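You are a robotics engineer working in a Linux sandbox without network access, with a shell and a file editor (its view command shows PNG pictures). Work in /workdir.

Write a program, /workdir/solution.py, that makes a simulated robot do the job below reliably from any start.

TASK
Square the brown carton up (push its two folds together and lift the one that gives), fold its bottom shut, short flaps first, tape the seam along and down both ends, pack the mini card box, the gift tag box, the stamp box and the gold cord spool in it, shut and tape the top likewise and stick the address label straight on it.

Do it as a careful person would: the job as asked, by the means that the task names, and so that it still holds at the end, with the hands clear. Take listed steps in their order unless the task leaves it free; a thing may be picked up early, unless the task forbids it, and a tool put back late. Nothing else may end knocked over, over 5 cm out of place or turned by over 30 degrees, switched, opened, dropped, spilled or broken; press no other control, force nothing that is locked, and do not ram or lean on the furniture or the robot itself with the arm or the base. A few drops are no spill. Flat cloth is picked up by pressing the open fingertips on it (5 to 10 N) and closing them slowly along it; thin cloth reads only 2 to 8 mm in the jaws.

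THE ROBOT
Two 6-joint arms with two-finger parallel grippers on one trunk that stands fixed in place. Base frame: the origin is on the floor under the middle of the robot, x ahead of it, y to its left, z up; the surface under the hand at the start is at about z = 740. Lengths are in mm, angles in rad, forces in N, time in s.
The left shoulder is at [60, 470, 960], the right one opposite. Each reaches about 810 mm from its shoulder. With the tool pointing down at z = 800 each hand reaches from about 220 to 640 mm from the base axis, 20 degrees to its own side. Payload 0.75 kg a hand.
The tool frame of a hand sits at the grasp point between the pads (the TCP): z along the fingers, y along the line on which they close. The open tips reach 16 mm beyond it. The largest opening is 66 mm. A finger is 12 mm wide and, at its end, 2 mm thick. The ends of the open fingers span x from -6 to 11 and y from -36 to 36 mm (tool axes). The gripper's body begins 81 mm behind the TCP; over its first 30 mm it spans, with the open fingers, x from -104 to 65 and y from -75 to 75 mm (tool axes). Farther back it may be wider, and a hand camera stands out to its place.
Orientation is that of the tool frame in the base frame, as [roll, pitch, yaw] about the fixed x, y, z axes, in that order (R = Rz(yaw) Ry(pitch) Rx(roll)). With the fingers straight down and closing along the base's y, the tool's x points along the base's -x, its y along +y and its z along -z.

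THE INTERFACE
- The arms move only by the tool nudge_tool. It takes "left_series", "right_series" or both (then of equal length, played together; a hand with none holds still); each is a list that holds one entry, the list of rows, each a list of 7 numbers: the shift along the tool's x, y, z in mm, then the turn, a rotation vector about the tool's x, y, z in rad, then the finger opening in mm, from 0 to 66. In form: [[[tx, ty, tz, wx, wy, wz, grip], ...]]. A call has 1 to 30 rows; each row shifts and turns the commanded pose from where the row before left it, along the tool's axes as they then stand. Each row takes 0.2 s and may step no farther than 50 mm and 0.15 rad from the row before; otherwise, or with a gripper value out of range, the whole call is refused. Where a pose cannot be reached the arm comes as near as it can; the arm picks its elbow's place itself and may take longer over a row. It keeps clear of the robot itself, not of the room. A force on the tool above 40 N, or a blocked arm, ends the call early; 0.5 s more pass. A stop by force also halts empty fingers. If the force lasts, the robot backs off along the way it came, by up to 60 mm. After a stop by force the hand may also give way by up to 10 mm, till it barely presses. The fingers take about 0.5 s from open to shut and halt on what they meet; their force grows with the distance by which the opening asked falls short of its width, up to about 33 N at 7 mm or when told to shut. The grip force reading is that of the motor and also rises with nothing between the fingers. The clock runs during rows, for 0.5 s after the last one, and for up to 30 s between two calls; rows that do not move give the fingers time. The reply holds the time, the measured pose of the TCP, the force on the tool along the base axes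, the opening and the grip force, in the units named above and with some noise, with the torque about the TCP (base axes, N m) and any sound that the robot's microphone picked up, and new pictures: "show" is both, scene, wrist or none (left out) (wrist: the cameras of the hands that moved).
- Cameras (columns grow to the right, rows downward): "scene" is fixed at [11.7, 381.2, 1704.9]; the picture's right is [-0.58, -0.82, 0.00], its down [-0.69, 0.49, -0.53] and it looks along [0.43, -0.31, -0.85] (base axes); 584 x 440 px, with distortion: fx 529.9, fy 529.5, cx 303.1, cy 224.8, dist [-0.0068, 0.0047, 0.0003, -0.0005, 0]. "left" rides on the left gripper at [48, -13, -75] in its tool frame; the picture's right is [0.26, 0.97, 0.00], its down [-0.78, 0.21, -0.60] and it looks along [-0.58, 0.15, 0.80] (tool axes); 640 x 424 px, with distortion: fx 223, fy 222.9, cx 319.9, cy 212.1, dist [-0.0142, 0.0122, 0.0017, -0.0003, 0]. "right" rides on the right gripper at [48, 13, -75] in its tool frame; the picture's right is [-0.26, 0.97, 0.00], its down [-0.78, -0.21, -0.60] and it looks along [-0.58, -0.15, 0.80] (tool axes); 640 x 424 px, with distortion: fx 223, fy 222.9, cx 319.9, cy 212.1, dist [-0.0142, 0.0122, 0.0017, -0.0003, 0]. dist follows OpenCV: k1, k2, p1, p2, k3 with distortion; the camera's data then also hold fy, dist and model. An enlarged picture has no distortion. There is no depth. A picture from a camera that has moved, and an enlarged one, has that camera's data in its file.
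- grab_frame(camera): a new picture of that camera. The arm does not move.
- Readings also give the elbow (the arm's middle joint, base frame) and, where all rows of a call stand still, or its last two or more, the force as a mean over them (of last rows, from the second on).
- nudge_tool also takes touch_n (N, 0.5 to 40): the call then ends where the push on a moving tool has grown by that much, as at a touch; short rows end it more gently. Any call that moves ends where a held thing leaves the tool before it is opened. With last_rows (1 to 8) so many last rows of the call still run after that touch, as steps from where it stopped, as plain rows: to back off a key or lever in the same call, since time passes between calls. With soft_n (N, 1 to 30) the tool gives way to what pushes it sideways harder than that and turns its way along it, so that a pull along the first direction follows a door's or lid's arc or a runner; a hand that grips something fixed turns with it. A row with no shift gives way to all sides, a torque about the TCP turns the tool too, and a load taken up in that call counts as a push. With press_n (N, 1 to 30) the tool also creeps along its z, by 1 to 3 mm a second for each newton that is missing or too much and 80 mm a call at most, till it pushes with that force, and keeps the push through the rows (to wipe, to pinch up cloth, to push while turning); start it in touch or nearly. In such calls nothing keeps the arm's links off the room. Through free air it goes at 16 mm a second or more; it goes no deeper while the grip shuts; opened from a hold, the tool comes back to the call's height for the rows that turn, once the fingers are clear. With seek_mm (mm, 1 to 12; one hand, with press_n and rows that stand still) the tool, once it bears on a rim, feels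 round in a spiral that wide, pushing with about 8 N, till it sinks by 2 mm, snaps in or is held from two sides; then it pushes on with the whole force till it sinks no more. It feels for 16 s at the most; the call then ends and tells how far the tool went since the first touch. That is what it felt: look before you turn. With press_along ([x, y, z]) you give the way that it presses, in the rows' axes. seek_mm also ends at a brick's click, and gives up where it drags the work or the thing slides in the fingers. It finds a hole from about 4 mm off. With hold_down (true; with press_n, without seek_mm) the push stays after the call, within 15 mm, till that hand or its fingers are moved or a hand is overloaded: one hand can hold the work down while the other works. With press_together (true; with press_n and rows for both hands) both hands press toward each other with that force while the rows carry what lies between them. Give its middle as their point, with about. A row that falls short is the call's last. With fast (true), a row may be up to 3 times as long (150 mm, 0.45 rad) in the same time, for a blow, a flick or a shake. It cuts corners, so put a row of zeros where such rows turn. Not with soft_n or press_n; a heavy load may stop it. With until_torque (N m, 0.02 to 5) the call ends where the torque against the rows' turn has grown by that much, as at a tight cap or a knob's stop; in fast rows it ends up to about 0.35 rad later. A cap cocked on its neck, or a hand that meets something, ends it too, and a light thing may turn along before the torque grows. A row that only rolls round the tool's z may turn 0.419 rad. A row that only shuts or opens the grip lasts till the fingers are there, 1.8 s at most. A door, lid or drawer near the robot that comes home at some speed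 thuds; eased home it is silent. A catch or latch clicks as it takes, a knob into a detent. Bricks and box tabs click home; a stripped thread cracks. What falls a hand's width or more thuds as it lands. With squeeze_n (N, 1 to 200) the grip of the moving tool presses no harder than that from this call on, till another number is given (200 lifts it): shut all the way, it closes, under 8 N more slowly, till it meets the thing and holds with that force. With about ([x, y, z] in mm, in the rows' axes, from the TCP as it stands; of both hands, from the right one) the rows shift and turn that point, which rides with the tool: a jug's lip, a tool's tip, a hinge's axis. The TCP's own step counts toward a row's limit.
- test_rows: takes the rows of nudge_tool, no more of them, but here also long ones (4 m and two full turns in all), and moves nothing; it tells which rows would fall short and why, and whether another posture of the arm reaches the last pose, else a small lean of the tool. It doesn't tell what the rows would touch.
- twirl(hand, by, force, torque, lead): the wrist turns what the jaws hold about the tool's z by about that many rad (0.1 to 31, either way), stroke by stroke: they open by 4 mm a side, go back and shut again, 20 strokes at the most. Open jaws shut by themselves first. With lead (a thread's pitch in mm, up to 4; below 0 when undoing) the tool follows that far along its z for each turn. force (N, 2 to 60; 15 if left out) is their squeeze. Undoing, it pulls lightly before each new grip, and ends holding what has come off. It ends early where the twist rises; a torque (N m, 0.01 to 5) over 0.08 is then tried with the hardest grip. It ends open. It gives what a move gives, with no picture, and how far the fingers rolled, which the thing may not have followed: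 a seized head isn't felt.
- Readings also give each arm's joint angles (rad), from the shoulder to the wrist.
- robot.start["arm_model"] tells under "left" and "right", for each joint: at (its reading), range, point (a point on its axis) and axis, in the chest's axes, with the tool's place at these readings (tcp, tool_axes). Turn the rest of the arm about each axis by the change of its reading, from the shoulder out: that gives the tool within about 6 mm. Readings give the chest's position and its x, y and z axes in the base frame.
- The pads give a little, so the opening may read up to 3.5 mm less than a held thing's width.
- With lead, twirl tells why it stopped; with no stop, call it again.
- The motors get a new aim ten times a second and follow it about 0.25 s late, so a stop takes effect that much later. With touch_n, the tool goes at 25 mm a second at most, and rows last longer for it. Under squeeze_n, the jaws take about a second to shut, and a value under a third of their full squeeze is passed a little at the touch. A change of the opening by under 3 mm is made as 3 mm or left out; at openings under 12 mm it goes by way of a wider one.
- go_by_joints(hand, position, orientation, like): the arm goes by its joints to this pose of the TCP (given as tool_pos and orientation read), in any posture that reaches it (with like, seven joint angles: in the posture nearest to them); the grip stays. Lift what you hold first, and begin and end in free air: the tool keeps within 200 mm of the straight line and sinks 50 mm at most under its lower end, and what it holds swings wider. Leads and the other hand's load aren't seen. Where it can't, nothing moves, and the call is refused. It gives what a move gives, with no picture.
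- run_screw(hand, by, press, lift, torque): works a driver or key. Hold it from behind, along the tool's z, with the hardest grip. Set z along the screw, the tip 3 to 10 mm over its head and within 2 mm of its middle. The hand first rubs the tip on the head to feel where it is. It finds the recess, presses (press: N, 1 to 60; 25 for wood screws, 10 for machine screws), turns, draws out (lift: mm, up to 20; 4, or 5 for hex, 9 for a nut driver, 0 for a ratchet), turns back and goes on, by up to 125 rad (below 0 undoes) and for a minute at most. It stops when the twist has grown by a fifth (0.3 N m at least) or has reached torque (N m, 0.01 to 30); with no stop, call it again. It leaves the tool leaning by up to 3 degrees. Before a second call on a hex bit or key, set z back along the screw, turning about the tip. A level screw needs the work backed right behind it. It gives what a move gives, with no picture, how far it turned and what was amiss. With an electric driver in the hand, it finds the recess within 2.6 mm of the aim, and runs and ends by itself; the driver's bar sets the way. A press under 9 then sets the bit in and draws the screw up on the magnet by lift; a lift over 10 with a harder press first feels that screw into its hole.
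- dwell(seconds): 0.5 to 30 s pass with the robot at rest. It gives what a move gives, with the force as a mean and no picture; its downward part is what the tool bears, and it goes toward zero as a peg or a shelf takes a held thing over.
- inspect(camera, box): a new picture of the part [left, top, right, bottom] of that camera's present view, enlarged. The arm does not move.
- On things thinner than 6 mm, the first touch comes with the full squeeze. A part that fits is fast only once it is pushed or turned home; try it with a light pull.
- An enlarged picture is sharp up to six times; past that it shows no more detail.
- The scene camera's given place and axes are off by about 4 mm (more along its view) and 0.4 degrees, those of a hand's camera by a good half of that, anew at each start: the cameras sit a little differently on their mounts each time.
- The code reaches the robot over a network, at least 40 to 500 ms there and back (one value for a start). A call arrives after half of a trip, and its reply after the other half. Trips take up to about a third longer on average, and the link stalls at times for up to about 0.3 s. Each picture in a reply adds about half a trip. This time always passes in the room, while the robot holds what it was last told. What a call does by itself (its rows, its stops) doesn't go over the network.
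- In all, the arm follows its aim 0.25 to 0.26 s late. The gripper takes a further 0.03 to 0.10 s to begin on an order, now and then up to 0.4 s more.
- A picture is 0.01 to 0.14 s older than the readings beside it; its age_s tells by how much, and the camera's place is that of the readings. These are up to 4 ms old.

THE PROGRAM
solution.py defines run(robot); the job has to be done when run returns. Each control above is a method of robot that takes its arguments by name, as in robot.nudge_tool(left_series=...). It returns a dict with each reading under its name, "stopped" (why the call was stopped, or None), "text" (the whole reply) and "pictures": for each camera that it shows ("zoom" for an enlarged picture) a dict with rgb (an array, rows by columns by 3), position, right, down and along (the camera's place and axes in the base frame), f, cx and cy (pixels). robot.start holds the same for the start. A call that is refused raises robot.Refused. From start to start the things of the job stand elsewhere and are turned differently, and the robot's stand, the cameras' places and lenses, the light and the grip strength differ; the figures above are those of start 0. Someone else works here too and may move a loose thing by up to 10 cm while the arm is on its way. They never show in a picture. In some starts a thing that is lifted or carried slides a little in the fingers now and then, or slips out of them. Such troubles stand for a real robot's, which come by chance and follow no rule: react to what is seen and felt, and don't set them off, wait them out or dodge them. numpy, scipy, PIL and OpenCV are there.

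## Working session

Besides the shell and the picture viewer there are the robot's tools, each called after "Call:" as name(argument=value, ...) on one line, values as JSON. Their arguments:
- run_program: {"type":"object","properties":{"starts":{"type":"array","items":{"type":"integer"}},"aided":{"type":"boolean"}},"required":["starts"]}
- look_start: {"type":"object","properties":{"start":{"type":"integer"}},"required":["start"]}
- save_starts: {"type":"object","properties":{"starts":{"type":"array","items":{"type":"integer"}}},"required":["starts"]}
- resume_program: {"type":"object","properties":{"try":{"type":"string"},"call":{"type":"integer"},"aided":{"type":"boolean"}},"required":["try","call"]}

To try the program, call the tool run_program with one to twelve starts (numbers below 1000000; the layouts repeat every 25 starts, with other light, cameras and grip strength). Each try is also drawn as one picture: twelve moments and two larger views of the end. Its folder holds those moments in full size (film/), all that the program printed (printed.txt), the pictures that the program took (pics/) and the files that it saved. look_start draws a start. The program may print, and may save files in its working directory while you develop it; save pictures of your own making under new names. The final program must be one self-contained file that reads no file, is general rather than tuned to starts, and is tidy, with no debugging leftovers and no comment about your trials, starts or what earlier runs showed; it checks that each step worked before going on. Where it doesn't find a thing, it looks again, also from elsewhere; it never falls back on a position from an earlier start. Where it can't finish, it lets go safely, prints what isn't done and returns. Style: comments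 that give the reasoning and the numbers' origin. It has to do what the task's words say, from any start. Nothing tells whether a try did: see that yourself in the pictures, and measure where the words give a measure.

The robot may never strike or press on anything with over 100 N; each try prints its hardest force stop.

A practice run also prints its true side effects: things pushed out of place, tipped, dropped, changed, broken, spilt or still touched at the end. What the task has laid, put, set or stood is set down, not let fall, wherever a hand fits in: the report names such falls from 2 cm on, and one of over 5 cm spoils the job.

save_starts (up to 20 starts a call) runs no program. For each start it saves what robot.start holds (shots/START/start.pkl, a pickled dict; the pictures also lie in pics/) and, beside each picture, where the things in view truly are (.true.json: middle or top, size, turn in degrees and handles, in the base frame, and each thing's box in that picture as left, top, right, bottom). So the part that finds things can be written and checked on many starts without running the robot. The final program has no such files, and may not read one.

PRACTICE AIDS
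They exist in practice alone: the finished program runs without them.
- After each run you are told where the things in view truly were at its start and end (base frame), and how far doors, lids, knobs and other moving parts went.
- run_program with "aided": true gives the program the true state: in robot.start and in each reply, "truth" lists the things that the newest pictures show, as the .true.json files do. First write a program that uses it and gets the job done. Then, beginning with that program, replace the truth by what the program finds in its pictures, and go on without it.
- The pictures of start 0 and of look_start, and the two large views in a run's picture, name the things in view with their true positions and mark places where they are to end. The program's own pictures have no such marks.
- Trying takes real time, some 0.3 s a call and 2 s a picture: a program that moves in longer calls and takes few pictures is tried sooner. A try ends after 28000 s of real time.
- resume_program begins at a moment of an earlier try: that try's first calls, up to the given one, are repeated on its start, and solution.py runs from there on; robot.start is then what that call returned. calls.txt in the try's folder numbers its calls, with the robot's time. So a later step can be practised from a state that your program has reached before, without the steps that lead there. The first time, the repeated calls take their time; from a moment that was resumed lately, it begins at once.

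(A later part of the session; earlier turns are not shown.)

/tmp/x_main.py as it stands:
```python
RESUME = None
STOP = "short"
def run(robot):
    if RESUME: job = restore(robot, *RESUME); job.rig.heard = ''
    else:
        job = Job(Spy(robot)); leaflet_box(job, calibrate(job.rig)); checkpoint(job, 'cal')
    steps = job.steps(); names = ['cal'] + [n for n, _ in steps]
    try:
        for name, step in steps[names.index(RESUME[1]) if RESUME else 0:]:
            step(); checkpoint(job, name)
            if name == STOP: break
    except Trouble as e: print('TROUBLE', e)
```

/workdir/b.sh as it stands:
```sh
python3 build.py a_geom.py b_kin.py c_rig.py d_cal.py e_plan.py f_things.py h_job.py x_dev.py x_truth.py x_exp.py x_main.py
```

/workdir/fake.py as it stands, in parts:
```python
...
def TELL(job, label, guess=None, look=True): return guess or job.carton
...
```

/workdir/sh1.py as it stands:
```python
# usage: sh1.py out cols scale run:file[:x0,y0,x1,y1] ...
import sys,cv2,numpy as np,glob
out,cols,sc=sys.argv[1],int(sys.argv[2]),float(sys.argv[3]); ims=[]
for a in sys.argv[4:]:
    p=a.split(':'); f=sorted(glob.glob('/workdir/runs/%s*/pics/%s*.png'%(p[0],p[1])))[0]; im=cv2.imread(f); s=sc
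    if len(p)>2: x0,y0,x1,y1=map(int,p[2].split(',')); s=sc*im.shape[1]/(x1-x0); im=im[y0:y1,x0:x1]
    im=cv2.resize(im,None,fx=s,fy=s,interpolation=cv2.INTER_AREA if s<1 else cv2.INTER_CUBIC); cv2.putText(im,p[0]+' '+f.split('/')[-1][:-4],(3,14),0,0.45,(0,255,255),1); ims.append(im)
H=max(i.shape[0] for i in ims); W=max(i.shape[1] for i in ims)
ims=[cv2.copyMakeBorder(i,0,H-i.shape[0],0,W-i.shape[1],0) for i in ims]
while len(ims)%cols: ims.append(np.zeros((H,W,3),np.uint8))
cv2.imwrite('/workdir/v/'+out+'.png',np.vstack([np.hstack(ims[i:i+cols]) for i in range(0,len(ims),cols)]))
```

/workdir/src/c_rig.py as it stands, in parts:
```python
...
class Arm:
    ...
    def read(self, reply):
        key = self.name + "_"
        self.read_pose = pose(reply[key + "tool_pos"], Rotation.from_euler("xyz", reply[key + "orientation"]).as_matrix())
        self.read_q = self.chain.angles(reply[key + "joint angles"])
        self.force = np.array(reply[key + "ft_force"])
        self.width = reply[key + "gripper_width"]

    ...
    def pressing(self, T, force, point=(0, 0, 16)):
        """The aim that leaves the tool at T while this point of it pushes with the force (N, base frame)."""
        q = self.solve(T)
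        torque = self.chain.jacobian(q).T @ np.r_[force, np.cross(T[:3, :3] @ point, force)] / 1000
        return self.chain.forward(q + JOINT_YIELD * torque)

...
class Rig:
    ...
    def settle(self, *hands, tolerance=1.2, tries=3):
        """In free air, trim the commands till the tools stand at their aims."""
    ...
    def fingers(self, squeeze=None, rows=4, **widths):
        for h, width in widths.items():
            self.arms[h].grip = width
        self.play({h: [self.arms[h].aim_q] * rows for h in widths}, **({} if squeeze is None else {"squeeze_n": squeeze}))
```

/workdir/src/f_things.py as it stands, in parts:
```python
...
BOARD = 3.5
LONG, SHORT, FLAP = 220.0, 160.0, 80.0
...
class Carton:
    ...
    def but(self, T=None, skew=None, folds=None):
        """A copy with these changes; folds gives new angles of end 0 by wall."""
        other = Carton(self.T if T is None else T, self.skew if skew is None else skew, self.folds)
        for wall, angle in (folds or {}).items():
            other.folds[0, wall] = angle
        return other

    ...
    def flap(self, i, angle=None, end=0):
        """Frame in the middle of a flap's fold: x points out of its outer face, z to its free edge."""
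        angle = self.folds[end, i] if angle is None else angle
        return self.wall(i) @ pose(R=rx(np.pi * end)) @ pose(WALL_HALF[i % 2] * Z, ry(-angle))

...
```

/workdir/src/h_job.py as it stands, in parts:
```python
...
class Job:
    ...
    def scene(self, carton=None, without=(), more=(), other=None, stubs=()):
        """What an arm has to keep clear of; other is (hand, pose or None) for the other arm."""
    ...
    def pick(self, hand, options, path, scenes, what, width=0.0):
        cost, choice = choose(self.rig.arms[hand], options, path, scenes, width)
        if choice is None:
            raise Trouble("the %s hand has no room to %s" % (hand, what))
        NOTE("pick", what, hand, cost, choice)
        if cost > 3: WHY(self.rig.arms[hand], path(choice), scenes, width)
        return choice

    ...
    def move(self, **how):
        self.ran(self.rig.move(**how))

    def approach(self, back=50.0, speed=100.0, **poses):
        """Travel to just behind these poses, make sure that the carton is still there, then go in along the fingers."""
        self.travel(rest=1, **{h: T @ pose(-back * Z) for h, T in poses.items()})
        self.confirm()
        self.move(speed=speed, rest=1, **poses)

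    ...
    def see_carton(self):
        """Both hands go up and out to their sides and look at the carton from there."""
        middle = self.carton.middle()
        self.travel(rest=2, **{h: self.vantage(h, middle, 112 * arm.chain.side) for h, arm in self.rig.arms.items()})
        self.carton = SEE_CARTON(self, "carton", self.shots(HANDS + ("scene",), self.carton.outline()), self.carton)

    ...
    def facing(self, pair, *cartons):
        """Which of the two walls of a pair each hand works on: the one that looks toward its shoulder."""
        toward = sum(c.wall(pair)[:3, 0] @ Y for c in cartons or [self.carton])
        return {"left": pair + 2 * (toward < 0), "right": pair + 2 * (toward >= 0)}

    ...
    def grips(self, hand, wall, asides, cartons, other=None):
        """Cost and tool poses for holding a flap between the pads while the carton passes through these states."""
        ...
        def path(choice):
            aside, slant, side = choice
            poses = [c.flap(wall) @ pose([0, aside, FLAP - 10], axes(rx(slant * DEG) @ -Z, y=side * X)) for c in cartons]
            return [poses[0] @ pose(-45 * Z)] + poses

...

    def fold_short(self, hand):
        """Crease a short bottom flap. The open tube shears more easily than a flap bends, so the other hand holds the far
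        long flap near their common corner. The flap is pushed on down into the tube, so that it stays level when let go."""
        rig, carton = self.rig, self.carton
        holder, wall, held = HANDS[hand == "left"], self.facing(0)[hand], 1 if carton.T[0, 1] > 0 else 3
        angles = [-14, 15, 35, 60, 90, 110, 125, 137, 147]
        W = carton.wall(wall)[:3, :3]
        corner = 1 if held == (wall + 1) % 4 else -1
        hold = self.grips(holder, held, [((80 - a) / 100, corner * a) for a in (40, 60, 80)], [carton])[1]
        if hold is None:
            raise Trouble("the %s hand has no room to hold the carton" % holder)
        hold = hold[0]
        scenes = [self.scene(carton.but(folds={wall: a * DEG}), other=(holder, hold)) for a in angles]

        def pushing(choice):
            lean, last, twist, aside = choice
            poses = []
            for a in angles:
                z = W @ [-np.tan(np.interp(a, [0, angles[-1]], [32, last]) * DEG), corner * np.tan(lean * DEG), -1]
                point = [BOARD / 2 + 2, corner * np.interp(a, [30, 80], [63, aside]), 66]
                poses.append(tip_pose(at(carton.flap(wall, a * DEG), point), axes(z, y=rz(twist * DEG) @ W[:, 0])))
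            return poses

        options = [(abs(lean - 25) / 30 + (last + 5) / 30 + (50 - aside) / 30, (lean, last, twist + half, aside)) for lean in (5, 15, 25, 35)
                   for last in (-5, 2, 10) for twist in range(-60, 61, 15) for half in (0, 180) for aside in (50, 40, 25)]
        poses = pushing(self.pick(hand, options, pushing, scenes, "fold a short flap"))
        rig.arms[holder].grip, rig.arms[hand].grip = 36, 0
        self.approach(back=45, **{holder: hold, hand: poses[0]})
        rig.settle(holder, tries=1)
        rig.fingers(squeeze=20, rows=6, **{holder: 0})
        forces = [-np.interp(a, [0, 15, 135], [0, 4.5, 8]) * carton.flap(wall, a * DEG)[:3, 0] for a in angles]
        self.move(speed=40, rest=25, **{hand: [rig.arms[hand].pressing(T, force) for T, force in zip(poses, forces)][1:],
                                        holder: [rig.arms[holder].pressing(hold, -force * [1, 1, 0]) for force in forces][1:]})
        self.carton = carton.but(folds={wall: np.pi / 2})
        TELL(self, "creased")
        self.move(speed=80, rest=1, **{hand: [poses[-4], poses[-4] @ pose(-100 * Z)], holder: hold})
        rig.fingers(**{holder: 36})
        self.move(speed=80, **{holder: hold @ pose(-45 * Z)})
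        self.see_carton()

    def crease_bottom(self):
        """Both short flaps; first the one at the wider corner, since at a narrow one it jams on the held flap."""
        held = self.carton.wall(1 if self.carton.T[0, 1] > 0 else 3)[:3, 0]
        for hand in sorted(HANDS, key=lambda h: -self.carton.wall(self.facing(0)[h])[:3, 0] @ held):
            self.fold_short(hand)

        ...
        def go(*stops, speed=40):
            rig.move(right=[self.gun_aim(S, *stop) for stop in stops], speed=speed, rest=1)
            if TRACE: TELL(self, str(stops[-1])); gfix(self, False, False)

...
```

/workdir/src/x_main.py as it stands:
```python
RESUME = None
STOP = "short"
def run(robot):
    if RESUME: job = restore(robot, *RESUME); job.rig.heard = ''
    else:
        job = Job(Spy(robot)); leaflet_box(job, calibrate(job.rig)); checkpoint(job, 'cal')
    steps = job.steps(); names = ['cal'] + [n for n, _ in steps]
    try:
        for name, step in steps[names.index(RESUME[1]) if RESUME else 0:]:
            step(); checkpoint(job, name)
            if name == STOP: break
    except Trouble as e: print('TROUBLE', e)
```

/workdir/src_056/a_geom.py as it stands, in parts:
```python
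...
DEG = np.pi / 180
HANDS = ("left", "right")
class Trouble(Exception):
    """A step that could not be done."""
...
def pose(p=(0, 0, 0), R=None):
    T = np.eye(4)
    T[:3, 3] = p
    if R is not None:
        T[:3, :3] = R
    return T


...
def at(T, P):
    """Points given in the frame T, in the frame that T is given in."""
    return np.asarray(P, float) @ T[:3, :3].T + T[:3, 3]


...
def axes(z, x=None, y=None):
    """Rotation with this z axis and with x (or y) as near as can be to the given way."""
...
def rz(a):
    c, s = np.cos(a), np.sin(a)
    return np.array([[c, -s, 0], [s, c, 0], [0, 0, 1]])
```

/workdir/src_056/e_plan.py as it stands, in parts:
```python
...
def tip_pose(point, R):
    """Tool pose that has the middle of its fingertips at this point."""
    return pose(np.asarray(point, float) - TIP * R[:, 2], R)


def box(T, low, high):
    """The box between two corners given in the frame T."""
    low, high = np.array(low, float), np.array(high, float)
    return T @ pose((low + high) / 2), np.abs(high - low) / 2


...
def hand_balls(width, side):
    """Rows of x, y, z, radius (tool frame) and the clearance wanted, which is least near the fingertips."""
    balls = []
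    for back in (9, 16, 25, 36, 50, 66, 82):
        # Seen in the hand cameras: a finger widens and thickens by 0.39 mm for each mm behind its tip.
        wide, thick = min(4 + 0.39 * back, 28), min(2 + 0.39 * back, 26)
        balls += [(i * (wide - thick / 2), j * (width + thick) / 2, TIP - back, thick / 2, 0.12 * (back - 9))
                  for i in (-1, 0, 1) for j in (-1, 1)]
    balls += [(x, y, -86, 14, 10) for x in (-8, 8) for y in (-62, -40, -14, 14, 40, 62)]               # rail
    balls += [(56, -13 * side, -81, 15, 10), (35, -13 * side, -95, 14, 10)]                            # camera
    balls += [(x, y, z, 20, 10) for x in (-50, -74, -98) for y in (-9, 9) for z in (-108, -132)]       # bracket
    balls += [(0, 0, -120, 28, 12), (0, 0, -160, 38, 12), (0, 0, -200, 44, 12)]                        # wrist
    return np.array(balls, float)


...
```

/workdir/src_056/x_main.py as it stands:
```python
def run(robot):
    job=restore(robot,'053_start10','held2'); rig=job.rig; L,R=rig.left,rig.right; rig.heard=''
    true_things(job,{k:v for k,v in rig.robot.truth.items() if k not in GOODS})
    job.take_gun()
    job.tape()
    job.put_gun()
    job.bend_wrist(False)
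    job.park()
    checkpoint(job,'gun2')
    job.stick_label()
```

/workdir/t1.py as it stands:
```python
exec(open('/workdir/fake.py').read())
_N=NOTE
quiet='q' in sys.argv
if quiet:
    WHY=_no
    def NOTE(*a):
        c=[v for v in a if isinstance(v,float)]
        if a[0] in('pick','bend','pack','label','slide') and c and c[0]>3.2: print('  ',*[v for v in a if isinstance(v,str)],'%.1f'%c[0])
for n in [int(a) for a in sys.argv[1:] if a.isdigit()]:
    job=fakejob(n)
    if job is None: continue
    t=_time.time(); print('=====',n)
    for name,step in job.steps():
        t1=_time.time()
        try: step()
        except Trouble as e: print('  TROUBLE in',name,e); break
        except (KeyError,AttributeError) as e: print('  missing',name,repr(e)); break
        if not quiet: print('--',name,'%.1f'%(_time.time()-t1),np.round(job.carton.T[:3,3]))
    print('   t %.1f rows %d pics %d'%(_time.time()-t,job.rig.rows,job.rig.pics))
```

View /workdir/v/a.png

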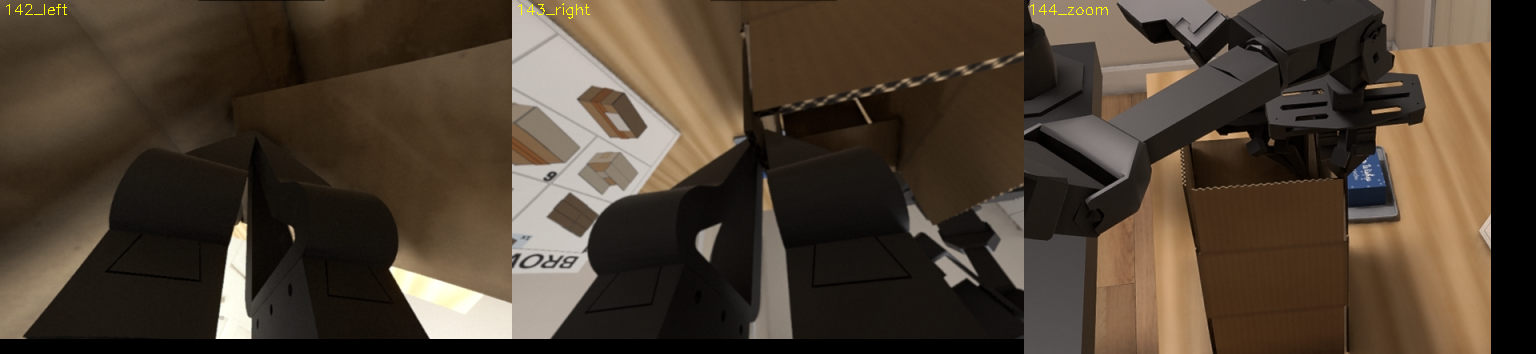

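```bash
cd /workdir
cat > ed.py <<'E'
# tiny editing helper: exec(open('ed.py').read()); op('src/x.py'); rep(a,b); swap(a,b,new); wr()
def op(p):
    global s,_p
    _p=p; s=open('/workdir/'+p).read()
def wr(): open('/workdir/'+_p,'w').write(s)
def rep(a,b,n=1):
    global s
    assert s.count(a)>=1,a
    s=s.replace(a,b) if n==0 else s.replace(a,b,n)
def swap(a,b,new):
    global s
    i=s.index(a); j=s.index(b,i) if b else len(s); s=s[:i]+new+s[j:]
E
python3 - <<'E'
exec(open('/workdir/ed.py').read())
op('src/e_plan.py')
rep("    balls += [(56, -13 * side","    balls += [(x, y, -78, 5, 10) for x in (-16, 16) for y in (-71, 71)]\n    balls += [(56, -13 * side")
wr()
op('src/h_job.py')
swap('    def fold_short','    def crease_bottom','''    def fold_short(self, hand):
        """Crease a short bottom flap. The open tube shears more easily than a flap bends, so the other hand holds the far
        long flap, and the first push is near their common corner. The second, nearer to the fold, where the hand has
        room, takes the flap on down into the tube, so that it stays level when let go."""
        rig, carton = self.rig, self.carton
        holder, wall, held = HANDS[hand == "left"], self.facing(0)[hand], 1 if carton.T[0, 1] > 0 else 3
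        first, second = [-14, 15, 35, 60, 80, 100], [42, 65, 90, 110, 125, 138, 149]
        W = carton.wall(wall)[:3, :3]
        corner = 1 if held == (wall + 1) % 4 else -1
        hold = self.grips(holder, held, [((80 - a) / 100, corner * a) for a in (40, 60, 80)], [carton])[1]
        if hold is None:
            raise Trouble("the %s hand has no room to hold the carton" % holder)
        hold = hold[0]
        margins = [box(carton.flap(i), [-10, -LONG / 2, 30], [10, LONG / 2, FLAP + 8]) for i in (1, 3)]
        scenes = [self.scene(carton.but(folds={wall: a * DEG}), more=margins, other=(holder, hold)) for a in first + second]

        def pushing(choice):
            lean, twist, aside, reach = choice
            poses = []
            for a, y, z in [(a, 62, 66) for a in first] + [(a, aside, reach) for a in second]:
                along = W @ [-np.tan(np.interp(a, [0, 149], [32, 0]) * DEG), corner * np.tan(lean * DEG), -1]
                poses.append(tip_pose(at(carton.flap(wall, a * DEG), [BOARD / 2 + 2, corner * y, z]), axes(along, y=rz(twist * DEG) @ W[:, 0])))
            return poses

        options = [(abs(lean - 25) / 30 + (50 - aside) / 30 + (58 - reach) / 12, (lean, twist + half, aside, reach)) for lean in (15, 20, 25, 30)
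                   for twist in range(-45, 46, 15) for half in (0, 180) for aside in (50, 42, 34) for reach in (58, 52, 46)]
        choice = self.pick(hand, options, pushing, scenes, "fold a short flap")
        poses = pushing(choice)
        rig.arms[holder].grip, rig.arms[hand].grip = 36, 0
        self.approach(back=45, **{holder: hold, hand: poses[0]})
        rig.settle(holder, tries=1)
        rig.fingers(squeeze=20, rows=6, **{holder: 0})
        torques = np.r_[np.interp(first, [0, 15, 135], [0, 250, 500]) / 66, np.interp(second, [55, 110, 149], [0, 430, 530]) / choice[-1]]
        forces = [-force * carton.flap(wall, a * DEG)[:3, 0] for a, force in zip(first + second, torques)]
        pushes = [rig.arms[hand].pressing(T, force) for T, force in zip(poses, forces)]
        holds = [rig.arms[holder].pressing(hold, -force * [1, 1, 0]) for force in forces]
        self.move(speed=40, rest=5, **{hand: pushes[1:6], holder: holds[1:6]})
        TELL(self, "first")
        self.move(speed=80, **{hand: [poses[4], poses[3], poses[2], poses[6]], holder: hold})
        self.move(speed=45, rest=25, **{hand: pushes[7:], holder: holds[7:]})
        self.carton = carton.but(folds={wall: np.pi / 2})
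        TELL(self, "creased")
        self.move(speed=80, rest=1, **{hand: [poses[-3], poses[-5], poses[-6] @ pose(-80 * Z)], holder: hold})
        rig.fingers(**{holder: 36})
        self.move(speed=80, **{holder: hold @ pose(-45 * Z)})
        self.see_carton()

''')
wr()
E
python3 t1.py 10 2>&1 | grep -A4 'short flap\|lift the' | grep -v look | cut -c1-170
(python3 t1.py q 0 1 3 4 5 6 7 8 9 10 11 > /tmp/a.txt 2>&1 &  python3 t1.py q 12 13 14 15 16 17 18 19 20 21 22 23 > /tmp/b.txt 2>&1; wait); cat /tmp/a.txt /tmp/b.txt | grep -v '!! jump' | cut -c1-110 | tr '\n' ';' | sed 's/;=====/\n/g; s/  */ /g; s/rows [0-9]* pics [0-9]*//g;s/pick //g'
```

```text
   pick lift the fold right 0.49 (-105,0,-10,1)
   floor -6.00 -0.00
   down [  22. -122.  -11.]
--
   pick fold a short flap left 2.70 (25,45,42,52)
   grip left 1 0.53 (80,-30,1)
   pick fold a short flap right 2.70 (25,135,42,52)
-- short 1.7 [400.   0. 870.]
   swing [420 -10]
===== 0; bend 5.4; t 17.1 
 1; lift the fold right 3.9; bend 5.4; t 17.8 
 3; bend 5.4; t 16.9 
 4; lift the fold right 6.3; bend 5.4; label 4.8; t 18.0 
 5; bend 5.4; t 16.5 
 6; take up the tape gun right 3.4; take up the tape gun right 3.3; bend 5.4; take up the tape gun right 3.3; take up the tape gun right 3.2; t 17.6 
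 7; bend 5.4; t 16.9 
 8; bend 5.4; label 9.3; t 15.9 
 9; bend 5.4; t 16.7 
 10; bend 5.4; t 17.0 
 11; bend 5.4; t 15.8 
 12; bend 5.4; t 17.9 
 13; bend 5.4; t 17.8 
 14; bend 6.1; t 18.9 
 15; bend 5.4; t 17.5 
 16; bend 5.4; t 15.6 
 17; bend 5.4; t 17.3 
 18; bend 5.4; t 17.0 
 19; bend 5.4; t 17.0 
 20; bend 5.4; label 3.9; t 17.1 
 21; bend 5.4; label 6.0; t 17.8 
 22; take up the tape gun right 3.2; bend 5.4; t 16.3 
 23; bend 5.4; t 16.3 ;
```

```bash
cd /workdir && cat >> src/x_dev.py <<'E'
import builtins
def print(*a, **k):
    if os.path.basename(sys.argv[0]).startswith('robot_link') or 'robot_link' in str(sys.modules.get('__main__')):
        with open('log.txt', 'a') as f: builtins.print(*a, **k, file=f)
        if not str(a[0] if a else '').startswith(('TROUBLE', 'Not done', 'Done')): return
    builtins.print(*a, **k)
E
sed -i 's/^STOP = .*/STOP = None/' src/x_main.py; sh b.sh; cat > lg.sh <<'E'
for d in runs/$1*; do echo "#### $d"; grep -v 'pick look\|  grip ' $d/log.txt | cut -c1-${2:-150} | sed 's/== checkpoint/==/; s/  */ /g'; done
E
```

```text
(no output)
```

Call:
run_program(starts=[0,4], aided=true)

```text
start 0: the program ran to its end; ended at 295 s after 171 calls; force stops 1, the hardest at 43 N; side effects: none; picture: runs/060_start0/film.png
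truly, at the start (base frame, mm): brown carton middle [409.0, 135.0, 742.0], turned -105.0 degrees; mini card box middle [572.0, 436.0, 761.0], turned -72.0 degrees; brown carton inside top [365.0, 146.0, 823.0], turned -105.0 degrees; gift tag box middle [487.0, 406.0, 758.0], turned -77.0 degrees; stamp box middle [389.0, 427.0, 759.0], turned -70.0 degrees; gold cord spool middle [416.0, 336.0, 761.0], turned 106.0 degrees; address label middle [396.0, -424.0, 815.0], turned -85.0 degrees; brown carton back bottom flap middle [280.0, 3.0, 751.0], turned to 0.0 degrees (shut 90.0, open 0.0); brown carton back wall middle [368.0, -20.0, 751.0], turned to 178.0 degrees (shut 90.0, open 0.0); brown carton front bottom flap middle [320.0, 158.0, 742.0], turned to 0.0 degrees (shut 90.0, open 0.0); brown carton back top flap middle [457.0, -43.0, 751.0], turned to 0.0 degrees (shut 90.0, open 0.0); brown carton left bottom flap middle [331.0, 186.0, 748.0], turned to 0.0 degrees (shut 90.0, open 0.0); goods tray middle [486.0, 411.0, 745.0], turned -74.0 degrees; brown carton left wall middle [416.0, 164.0, 748.0], turned to 2.0 degrees (shut 90.0, open 0.0); brown carton front top flap middle [497.0, 112.0, 742.0], turned to 0.0 degrees (shut 90.0, open 0.0); brown carton left top flap middle [501.0, 142.0, 748.0], turned to 0.0 degrees (shut 90.0, open 0.0)
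truly, at the end (base frame, mm): brown carton middle [310.0, -151.0, 871.0], turned -38.0 degrees; mini card box middle [572.0, 436.0, 761.0], turned -72.0 degrees; brown carton inside top [360.0, -86.0, 916.0], turned -38.0 degrees; gift tag box middle [487.0, 406.0, 758.0], turned -77.0 degrees; stamp box middle [389.0, 427.0, 759.0], turned -70.0 degrees; gold cord spool middle [416.0, 336.0, 761.0], turned 106.0 degrees; address label middle [396.0, -424.0, 815.0], turned -85.0 degrees; brown carton left bottom flap middle [305.0, -46.0, 919.0], turned to 89.2 degrees (shut 90.0, open 0.0); brown carton back bottom flap middle [415.0, -25.0, 963.0], turned to -1.4 degrees (shut 90.0, open 0.0); brown carton front bottom flap middle [324.0, -133.0, 956.0], turned to 34.6 degrees (shut 90.0, open 0.0); brown carton back wall middle [415.0, -25.0, 871.0], turned to 92.4 degrees (shut 90.0, open 0.0); brown carton left wall middle [274.0, -20.0, 871.0], turned to 87.6 degrees (shut 90.0, open 0.0); brown carton right bottom flap middle [420.0, -130.0, 918.0], turned to 90.3 degrees (shut 90.0, open 0.0); brown carton left top flap middle [274.0, -20.0, 784.0], turned to 0.0 degrees (shut 90.0, open 0.0); brown carton right wall middle [451.0, -156.0, 871.0], turned to 87.6 degrees (shut 90.0, open 0.0); brown carton back top flap middle [415.0, -25.0, 780.0], turned to -0.9 degrees (shut 90.0, open 0.0)
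truly, parts that move: brown carton back bottom flap turns from 90 (shut) to 0 (open) degrees: 0 at the start, -8.3 to 2 on the way, -1.4 at the end; brown carton back wall turns from 90 (shut) to 0 (open) degrees: 178 at the start, 45 to 178 on the way, 92.4 at the end; brown carton front bottom flap turns from 90 (shut) to 0 (open) degrees: 0 at the start, -2.3 to 68.4 on the way, 34.6 at the end; brown carton back top flap turns from 90 (shut) to 0 (open) degrees: 0 at the start, -1.9 to 0.8 on the way, -0.9 at the end; brown carton left bottom flap turns from 90 (shut) to 0 (open) degrees: 0 at the start, -2.5 to 149.3 on the way, 89.2 at the end; brown carton left wall turns from 90 (shut) to 0 (open) degrees: 2 at the start, 2 to 135 on the way, 87.6 at the end; brown carton front top flap turns from 90 (shut) to 0 (open) degrees: 0 at the start, 0 to 4.1 on the way, 1.4 at the end; brown carton left top flap turns from 90 (shut) to 0 (open) degrees: 0 at the start, 0 to 0 on the way, 0 at the end
TROUBLE an arm met something that it should not have

start 4: the program ran to its end; ended at 124 s after 70 calls; force stops 0; side effects: swap tray was pushed out of place; picture: runs/060_start4/film.png
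truly, at the start (base frame, mm): brown carton middle [364.0, 157.0, 742.0], turned -82.0 degrees; mini card box middle [487.0, 445.0, 761.0], turned -79.0 degrees; brown carton inside top [320.0, 151.0, 823.0], turned -82.0 degrees; gift tag box middle [399.0, 426.0, 758.0], turned -84.0 degrees; stamp box middle [304.0, 460.0, 759.0], turned -77.0 degrees; gold cord spool middle [319.0, 366.0, 761.0], turned 99.0 degrees; address label middle [357.0, -382.0, 815.0], turned -90.0 degrees; goods tray middle [398.0, 431.0, 745.0], turned -81.0 degrees; brown carton back bottom flap middle [295.0, -14.0, 751.0], turned to 0.0 degrees (shut 90.0, open 0.0); brown carton back wall middle [386.0, -2.0, 751.0], turned to 178.0 degrees (shut 90.0, open 0.0); brown carton front bottom flap middle [274.0, 144.0, 742.0], turned to 0.0 degrees (shut 90.0, open 0.0); brown carton left wall middle [360.0, 187.0, 748.0], turned to 2.0 degrees (shut 90.0, open 0.0); brown carton left bottom flap middle [273.0, 175.0, 748.0], turned to 0.0 degrees (shut 90.0, open 0.0); brown carton left top flap middle [447.0, 199.0, 748.0], turned to 0.0 degrees (shut 90.0, open 0.0); brown carton back top flap middle [476.0, 11.0, 751.0], turned to 0.0 degrees (shut 90.0, open 0.0); brown carton front top flap middle [454.0, 169.0, 742.0], turned to 0.0 degrees (shut 90.0, open 0.0)
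truly, at the end (base frame, mm): brown carton middle [349.0, 264.0, 742.0], turned -38.0 degrees; mini card box middle [379.0, 564.0, 761.0], turned -58.0 degrees; brown carton inside top [321.0, 229.0, 823.0], turned -38.0 degrees; gift tag box middle [303.0, 515.0, 758.0], turned -63.0 degrees; stamp box middle [214.0, 508.0, 759.0], turned -53.0 degrees; gold cord spool middle [250.0, 431.0, 761.0], turned 120.0 degrees; address label middle [357.0, -382.0, 815.0], turned -90.0 degrees; brown carton left top flap middle [378.0, 352.0, 749.0], turned to -0.4 degrees (shut 90.0, open 0.0); brown carton front top flap middle [404.0, 337.0, 742.0], turned to 0.8 degrees (shut 90.0, open 0.0); brown carton back bottom flap middle [420.0, 94.0, 752.0], turned to -0.4 degrees (shut 90.0, open 0.0); brown carton left wall middle [325.0, 283.0, 748.0], turned to 2.0 degrees (shut 90.0, open 0.0); red tape gun middle [412.0, -204.0, 769.0], turned -8.0 degrees; brown carton back wall middle [475.0, 167.0, 751.0], turned to 178.0 degrees (shut 90.0, open 0.0); goods tray middle [301.0, 520.0, 745.0], turned -60.0 degrees; brown carton back top flap middle [531.0, 239.0, 752.0], turned to -0.6 degrees (shut 90.0, open 0.0); brown carton left bottom flap middle [271.0, 213.0, 749.0], turned to -0.9 degrees (shut 90.0, open 0.0)
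truly, parts that move: brown carton back bottom flap turns from 90 (shut) to 0 (open) degrees: 0 at the start, -0.4 to 0.5 on the way, -0.4 at the end; brown carton back wall turns from 90 (shut) to 0 (open) degrees: 178 at the start, 178 to 178 on the way, 178 at the end; brown carton front bottom flap turns from 90 (shut) to 0 (open) degrees: 0 at the start, 0 to 1.5 on the way, 0.8 at the end; brown carton left wall turns from 90 (shut) to 0 (open) degrees: 2 at the start, 2 to 2 on the way, 2 at the end; brown carton left bottom flap turns from 90 (shut) to 0 (open) degrees: 0 at the start, -1.9 to 0.4 on the way, -0.9 at the end; brown carton left top flap turns from 90 (shut) to 0 (open) degrees: 0 at the start, -0.4 to 0 on the way, -0.4 at the end; brown carton back top flap turns from 90 (shut) to 0 (open) degrees: 0 at the start, -0.6 to 0 on the way, -0.6 at the end; brown carton front top flap turns from 90 (shut) to 0 (open) degrees: 0 at the start, 0 to 0.8 on the way, 0.8 at the end
TROUBLE the hands have no room to take the carton by a flap
```

```bash
cd /workdir; sh lg.sh 060
```

```text
#### runs/060_start0
== cal at call 29, t=31.5
 missing ['shirt basket']
carton [37] K[389 58 746] hd -105 up[ 0 57 -0] skew 2 F0[0,0,0,0] F1[0,0,?,?] off 2
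== survey at call 37, t=47.1
 room [409. 135.] -104.53 10.85 -> [485. 135.] -86.00 0.00
 slide 0.47 (left,z[ 0. 0. -1.] y[0. 1. 0.]) (right,z[ 0.03 0.17 -0.98] y[-0.98 0.21 0. ])
carton [48] K[489 56 746] hd -88 up[ 0 57 0] skew 2 F0[0,0,0,0] F1[?,?,0,?] off 9
== room at call 48, t=63.3
 pick hold the carton down left 0.17 z[ 0.71 0.03 -0.71] y[-0.71 -0.03 -0.71]
 pick lift the fold right 0.64 (-105,7,-10,1)
 floor -0.81 0.39
 down [ 29.66 -118.29 3.53]
20 [60] K[497 59 769] hd -90 up[0 57 0] skew 19 F0[1,0,-1,0] F1[0,?,?,?] |l d[4 -8 14] w0 |r d[2 -5 -4] w66
138 [63] K[497 191 800] hd -90 up[0 57 0] skew 135 F0[2,0,-1,0] F1[0,?,?,0] |l d[4 -7 14] w0 |r d[5 -1 7] w66
carton [70] K[497 132 824] hd -90 up[-0 57 -0] skew 88 F0[2,0,-1,?] F1[0,0,0,?] off 19
== square at call 70, t=109.3
carton [84] K[446 137 871] hd -90 up[-0 -0 57] skew 87 F0[2,-1,-1,0] F1[0,?,0,?] off 13
== up at call 84, t=137.2
 swing [400 0]
carton [96] K[402 1 871] hd -90 up[ 0 -0 57] skew 87 F0[2,-1,-1,-1] F1[0,?,0,?] off 3
== swung at call 96, t=160.2
 pick fold a short flap left 2.70 (25,45,42,52)
first [104] K[402 1 871] hd -88 up[0 0 57] skew 88 F0[2,-1,102,-2] F1[?,0,0,?] |l d[2 -5 11] w0 |r d[-4 4 -4] w2
creased [108] K[405 6 871] hd -90 up[0 0 57] skew 85 F0[1,-1,149,-2] F1[?,0,0,?] |l d[-9 -26 16] w0 |r d[-19 24 -1] w2
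carton [115] K[410 2 871] hd -90 up[ 0 0 57] skew 88 F0[1,-1,100,-1] F1[0,?,0,?] off 17
 pick fold a short flap right 2.19 (25,135,42,58)
first [123] K[414 3 871] hd -90 up[0 0 57] skew 88 F0[103,0,89,-1] F1[0,0,?,?] |l d[-2 -3 1] w2 |r d[1 4 9] w0
creased [127] K[419 -6 871] hd -88 up[0 0 57] skew 92 F0[152,-1,89,-1] F1[0,0,?,?] |l d[-15 -23 3] w3 |r d[-7 18 11] w0
carton [134] K[420 -1 871] hd -89 up[ 0 -0 57] skew 89 F0[90,-1,89,-1] F1[0,?,0,?] off 19
== short at call 134, t=241.9
 swing [420 -10]
carton [147] K[422 -14 871] hd -35 up[-0 -0 57] skew 88 F0[90,-1,89,-1] F1[?,?,0,1] off 7
 bend 0.77 (left,(z[-0.18 -0.71 -0.68] y[ 0.71 0.38 -0.59],0,64,-0.00)) (right,(z[ 0.22 0.42 -0.88] y[-0.95 0.3 -0.1 ],0,64,0.00))
held [154] K[380 -67 871] hd -35 up[0 0 57] skew 88 F0[90,2,89,46] F1[0,0,?,?] |l d[0 -1 3] w0 |r d[1 2 5] w0
carton [159] K[381 -66 871] hd -36 up[ 0 -0 57] skew 88 F0[90,2,89,33] F1[0,?,?,1] off 90
== long0 at call 159, t=279.5
 [call 170] stopped in row 9 (left hand): the force on the tool passed its limit at 43 N (the readings are from after the stop); the commanded pose 
stopped: stopped in row 9 (left hand): the force on the tool passed its limit at 43 N (the readings are from after the stop); the commanded pose is no
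TROUBLE an arm met something that it should not have
#### runs/060_start4
== cal at call 29, t=35.3
 missing []
carton [37] K[375 78 746] hd -82 up[ 0 57 0] skew 2 F0[0,0,0,0] F1[?,?,0,?] off 1
== survey at call 37, t=56.8
 room [364. 157.] -82.21 26.77 -> [470. 189.] -78.00 1.79
 slide 0.88 (left,z[ 0. 0. -1.] y[0. 1. 0.]) (right,z[ 0.07 0.34 -0.94] y[-0.98 0.2 0. ])
carton [48] K[487 111 746] hd -78 up[ 0 57 0] skew 2 F0[0,0,0,0] F1[?,?,?,?] off 2
== room at call 48, t=74.5
 pick hold the carton down left 0.17 z[ 0.69 0.14 -0.71] y[-0.69 -0.14 -0.71]
 pick lift the fold right 9.50 (-105,14,20,1)
 #0 short 25 ball[-13 -44 -34] at[ 433 -131 786] strain 0.0[42 42 86 22 37 34]
 #1 short 9 ball[ -8 -39 -9] at[ 429 -116 791] strain 0.0[41 38 89 29 36 28]
 #10 short 2 ball[ 10 -41 -20] at[358 113 876] strain 0.1[57 47 67 69 23 10]
 #11 short 21 ball[ 13 -44 -34] at[349 121 860] strain 0.1[59 52 62 67 22 13]
 floor 0.28 1.89
 down [ 28.01 -119.87 3.25]
20 [60] K[491 110 746] hd -79 up[0 57 0] skew 2 F0[0,0,-2,0] F1[?,0,?,?] |l d[3 -5 14] w0 |r d[0 1 0] w66
138 [63] K[491 110 747] hd -79 up[0 57 0] skew 2 F0[0,0,-2,0] F1[?,?,0,0] |l d[3 -5 13] w0 |r d[-1 0 5] w66
 [call 66] heard: thud
carton [70] K[412 215 746] hd -38 up[ 0 57 -0] skew 2 F0[1,0,?,?] F1[?,-1,0,1] off 259
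== square at call 70, t=122.8
TROUBLE the hands have no room to take the carton by a flap
```

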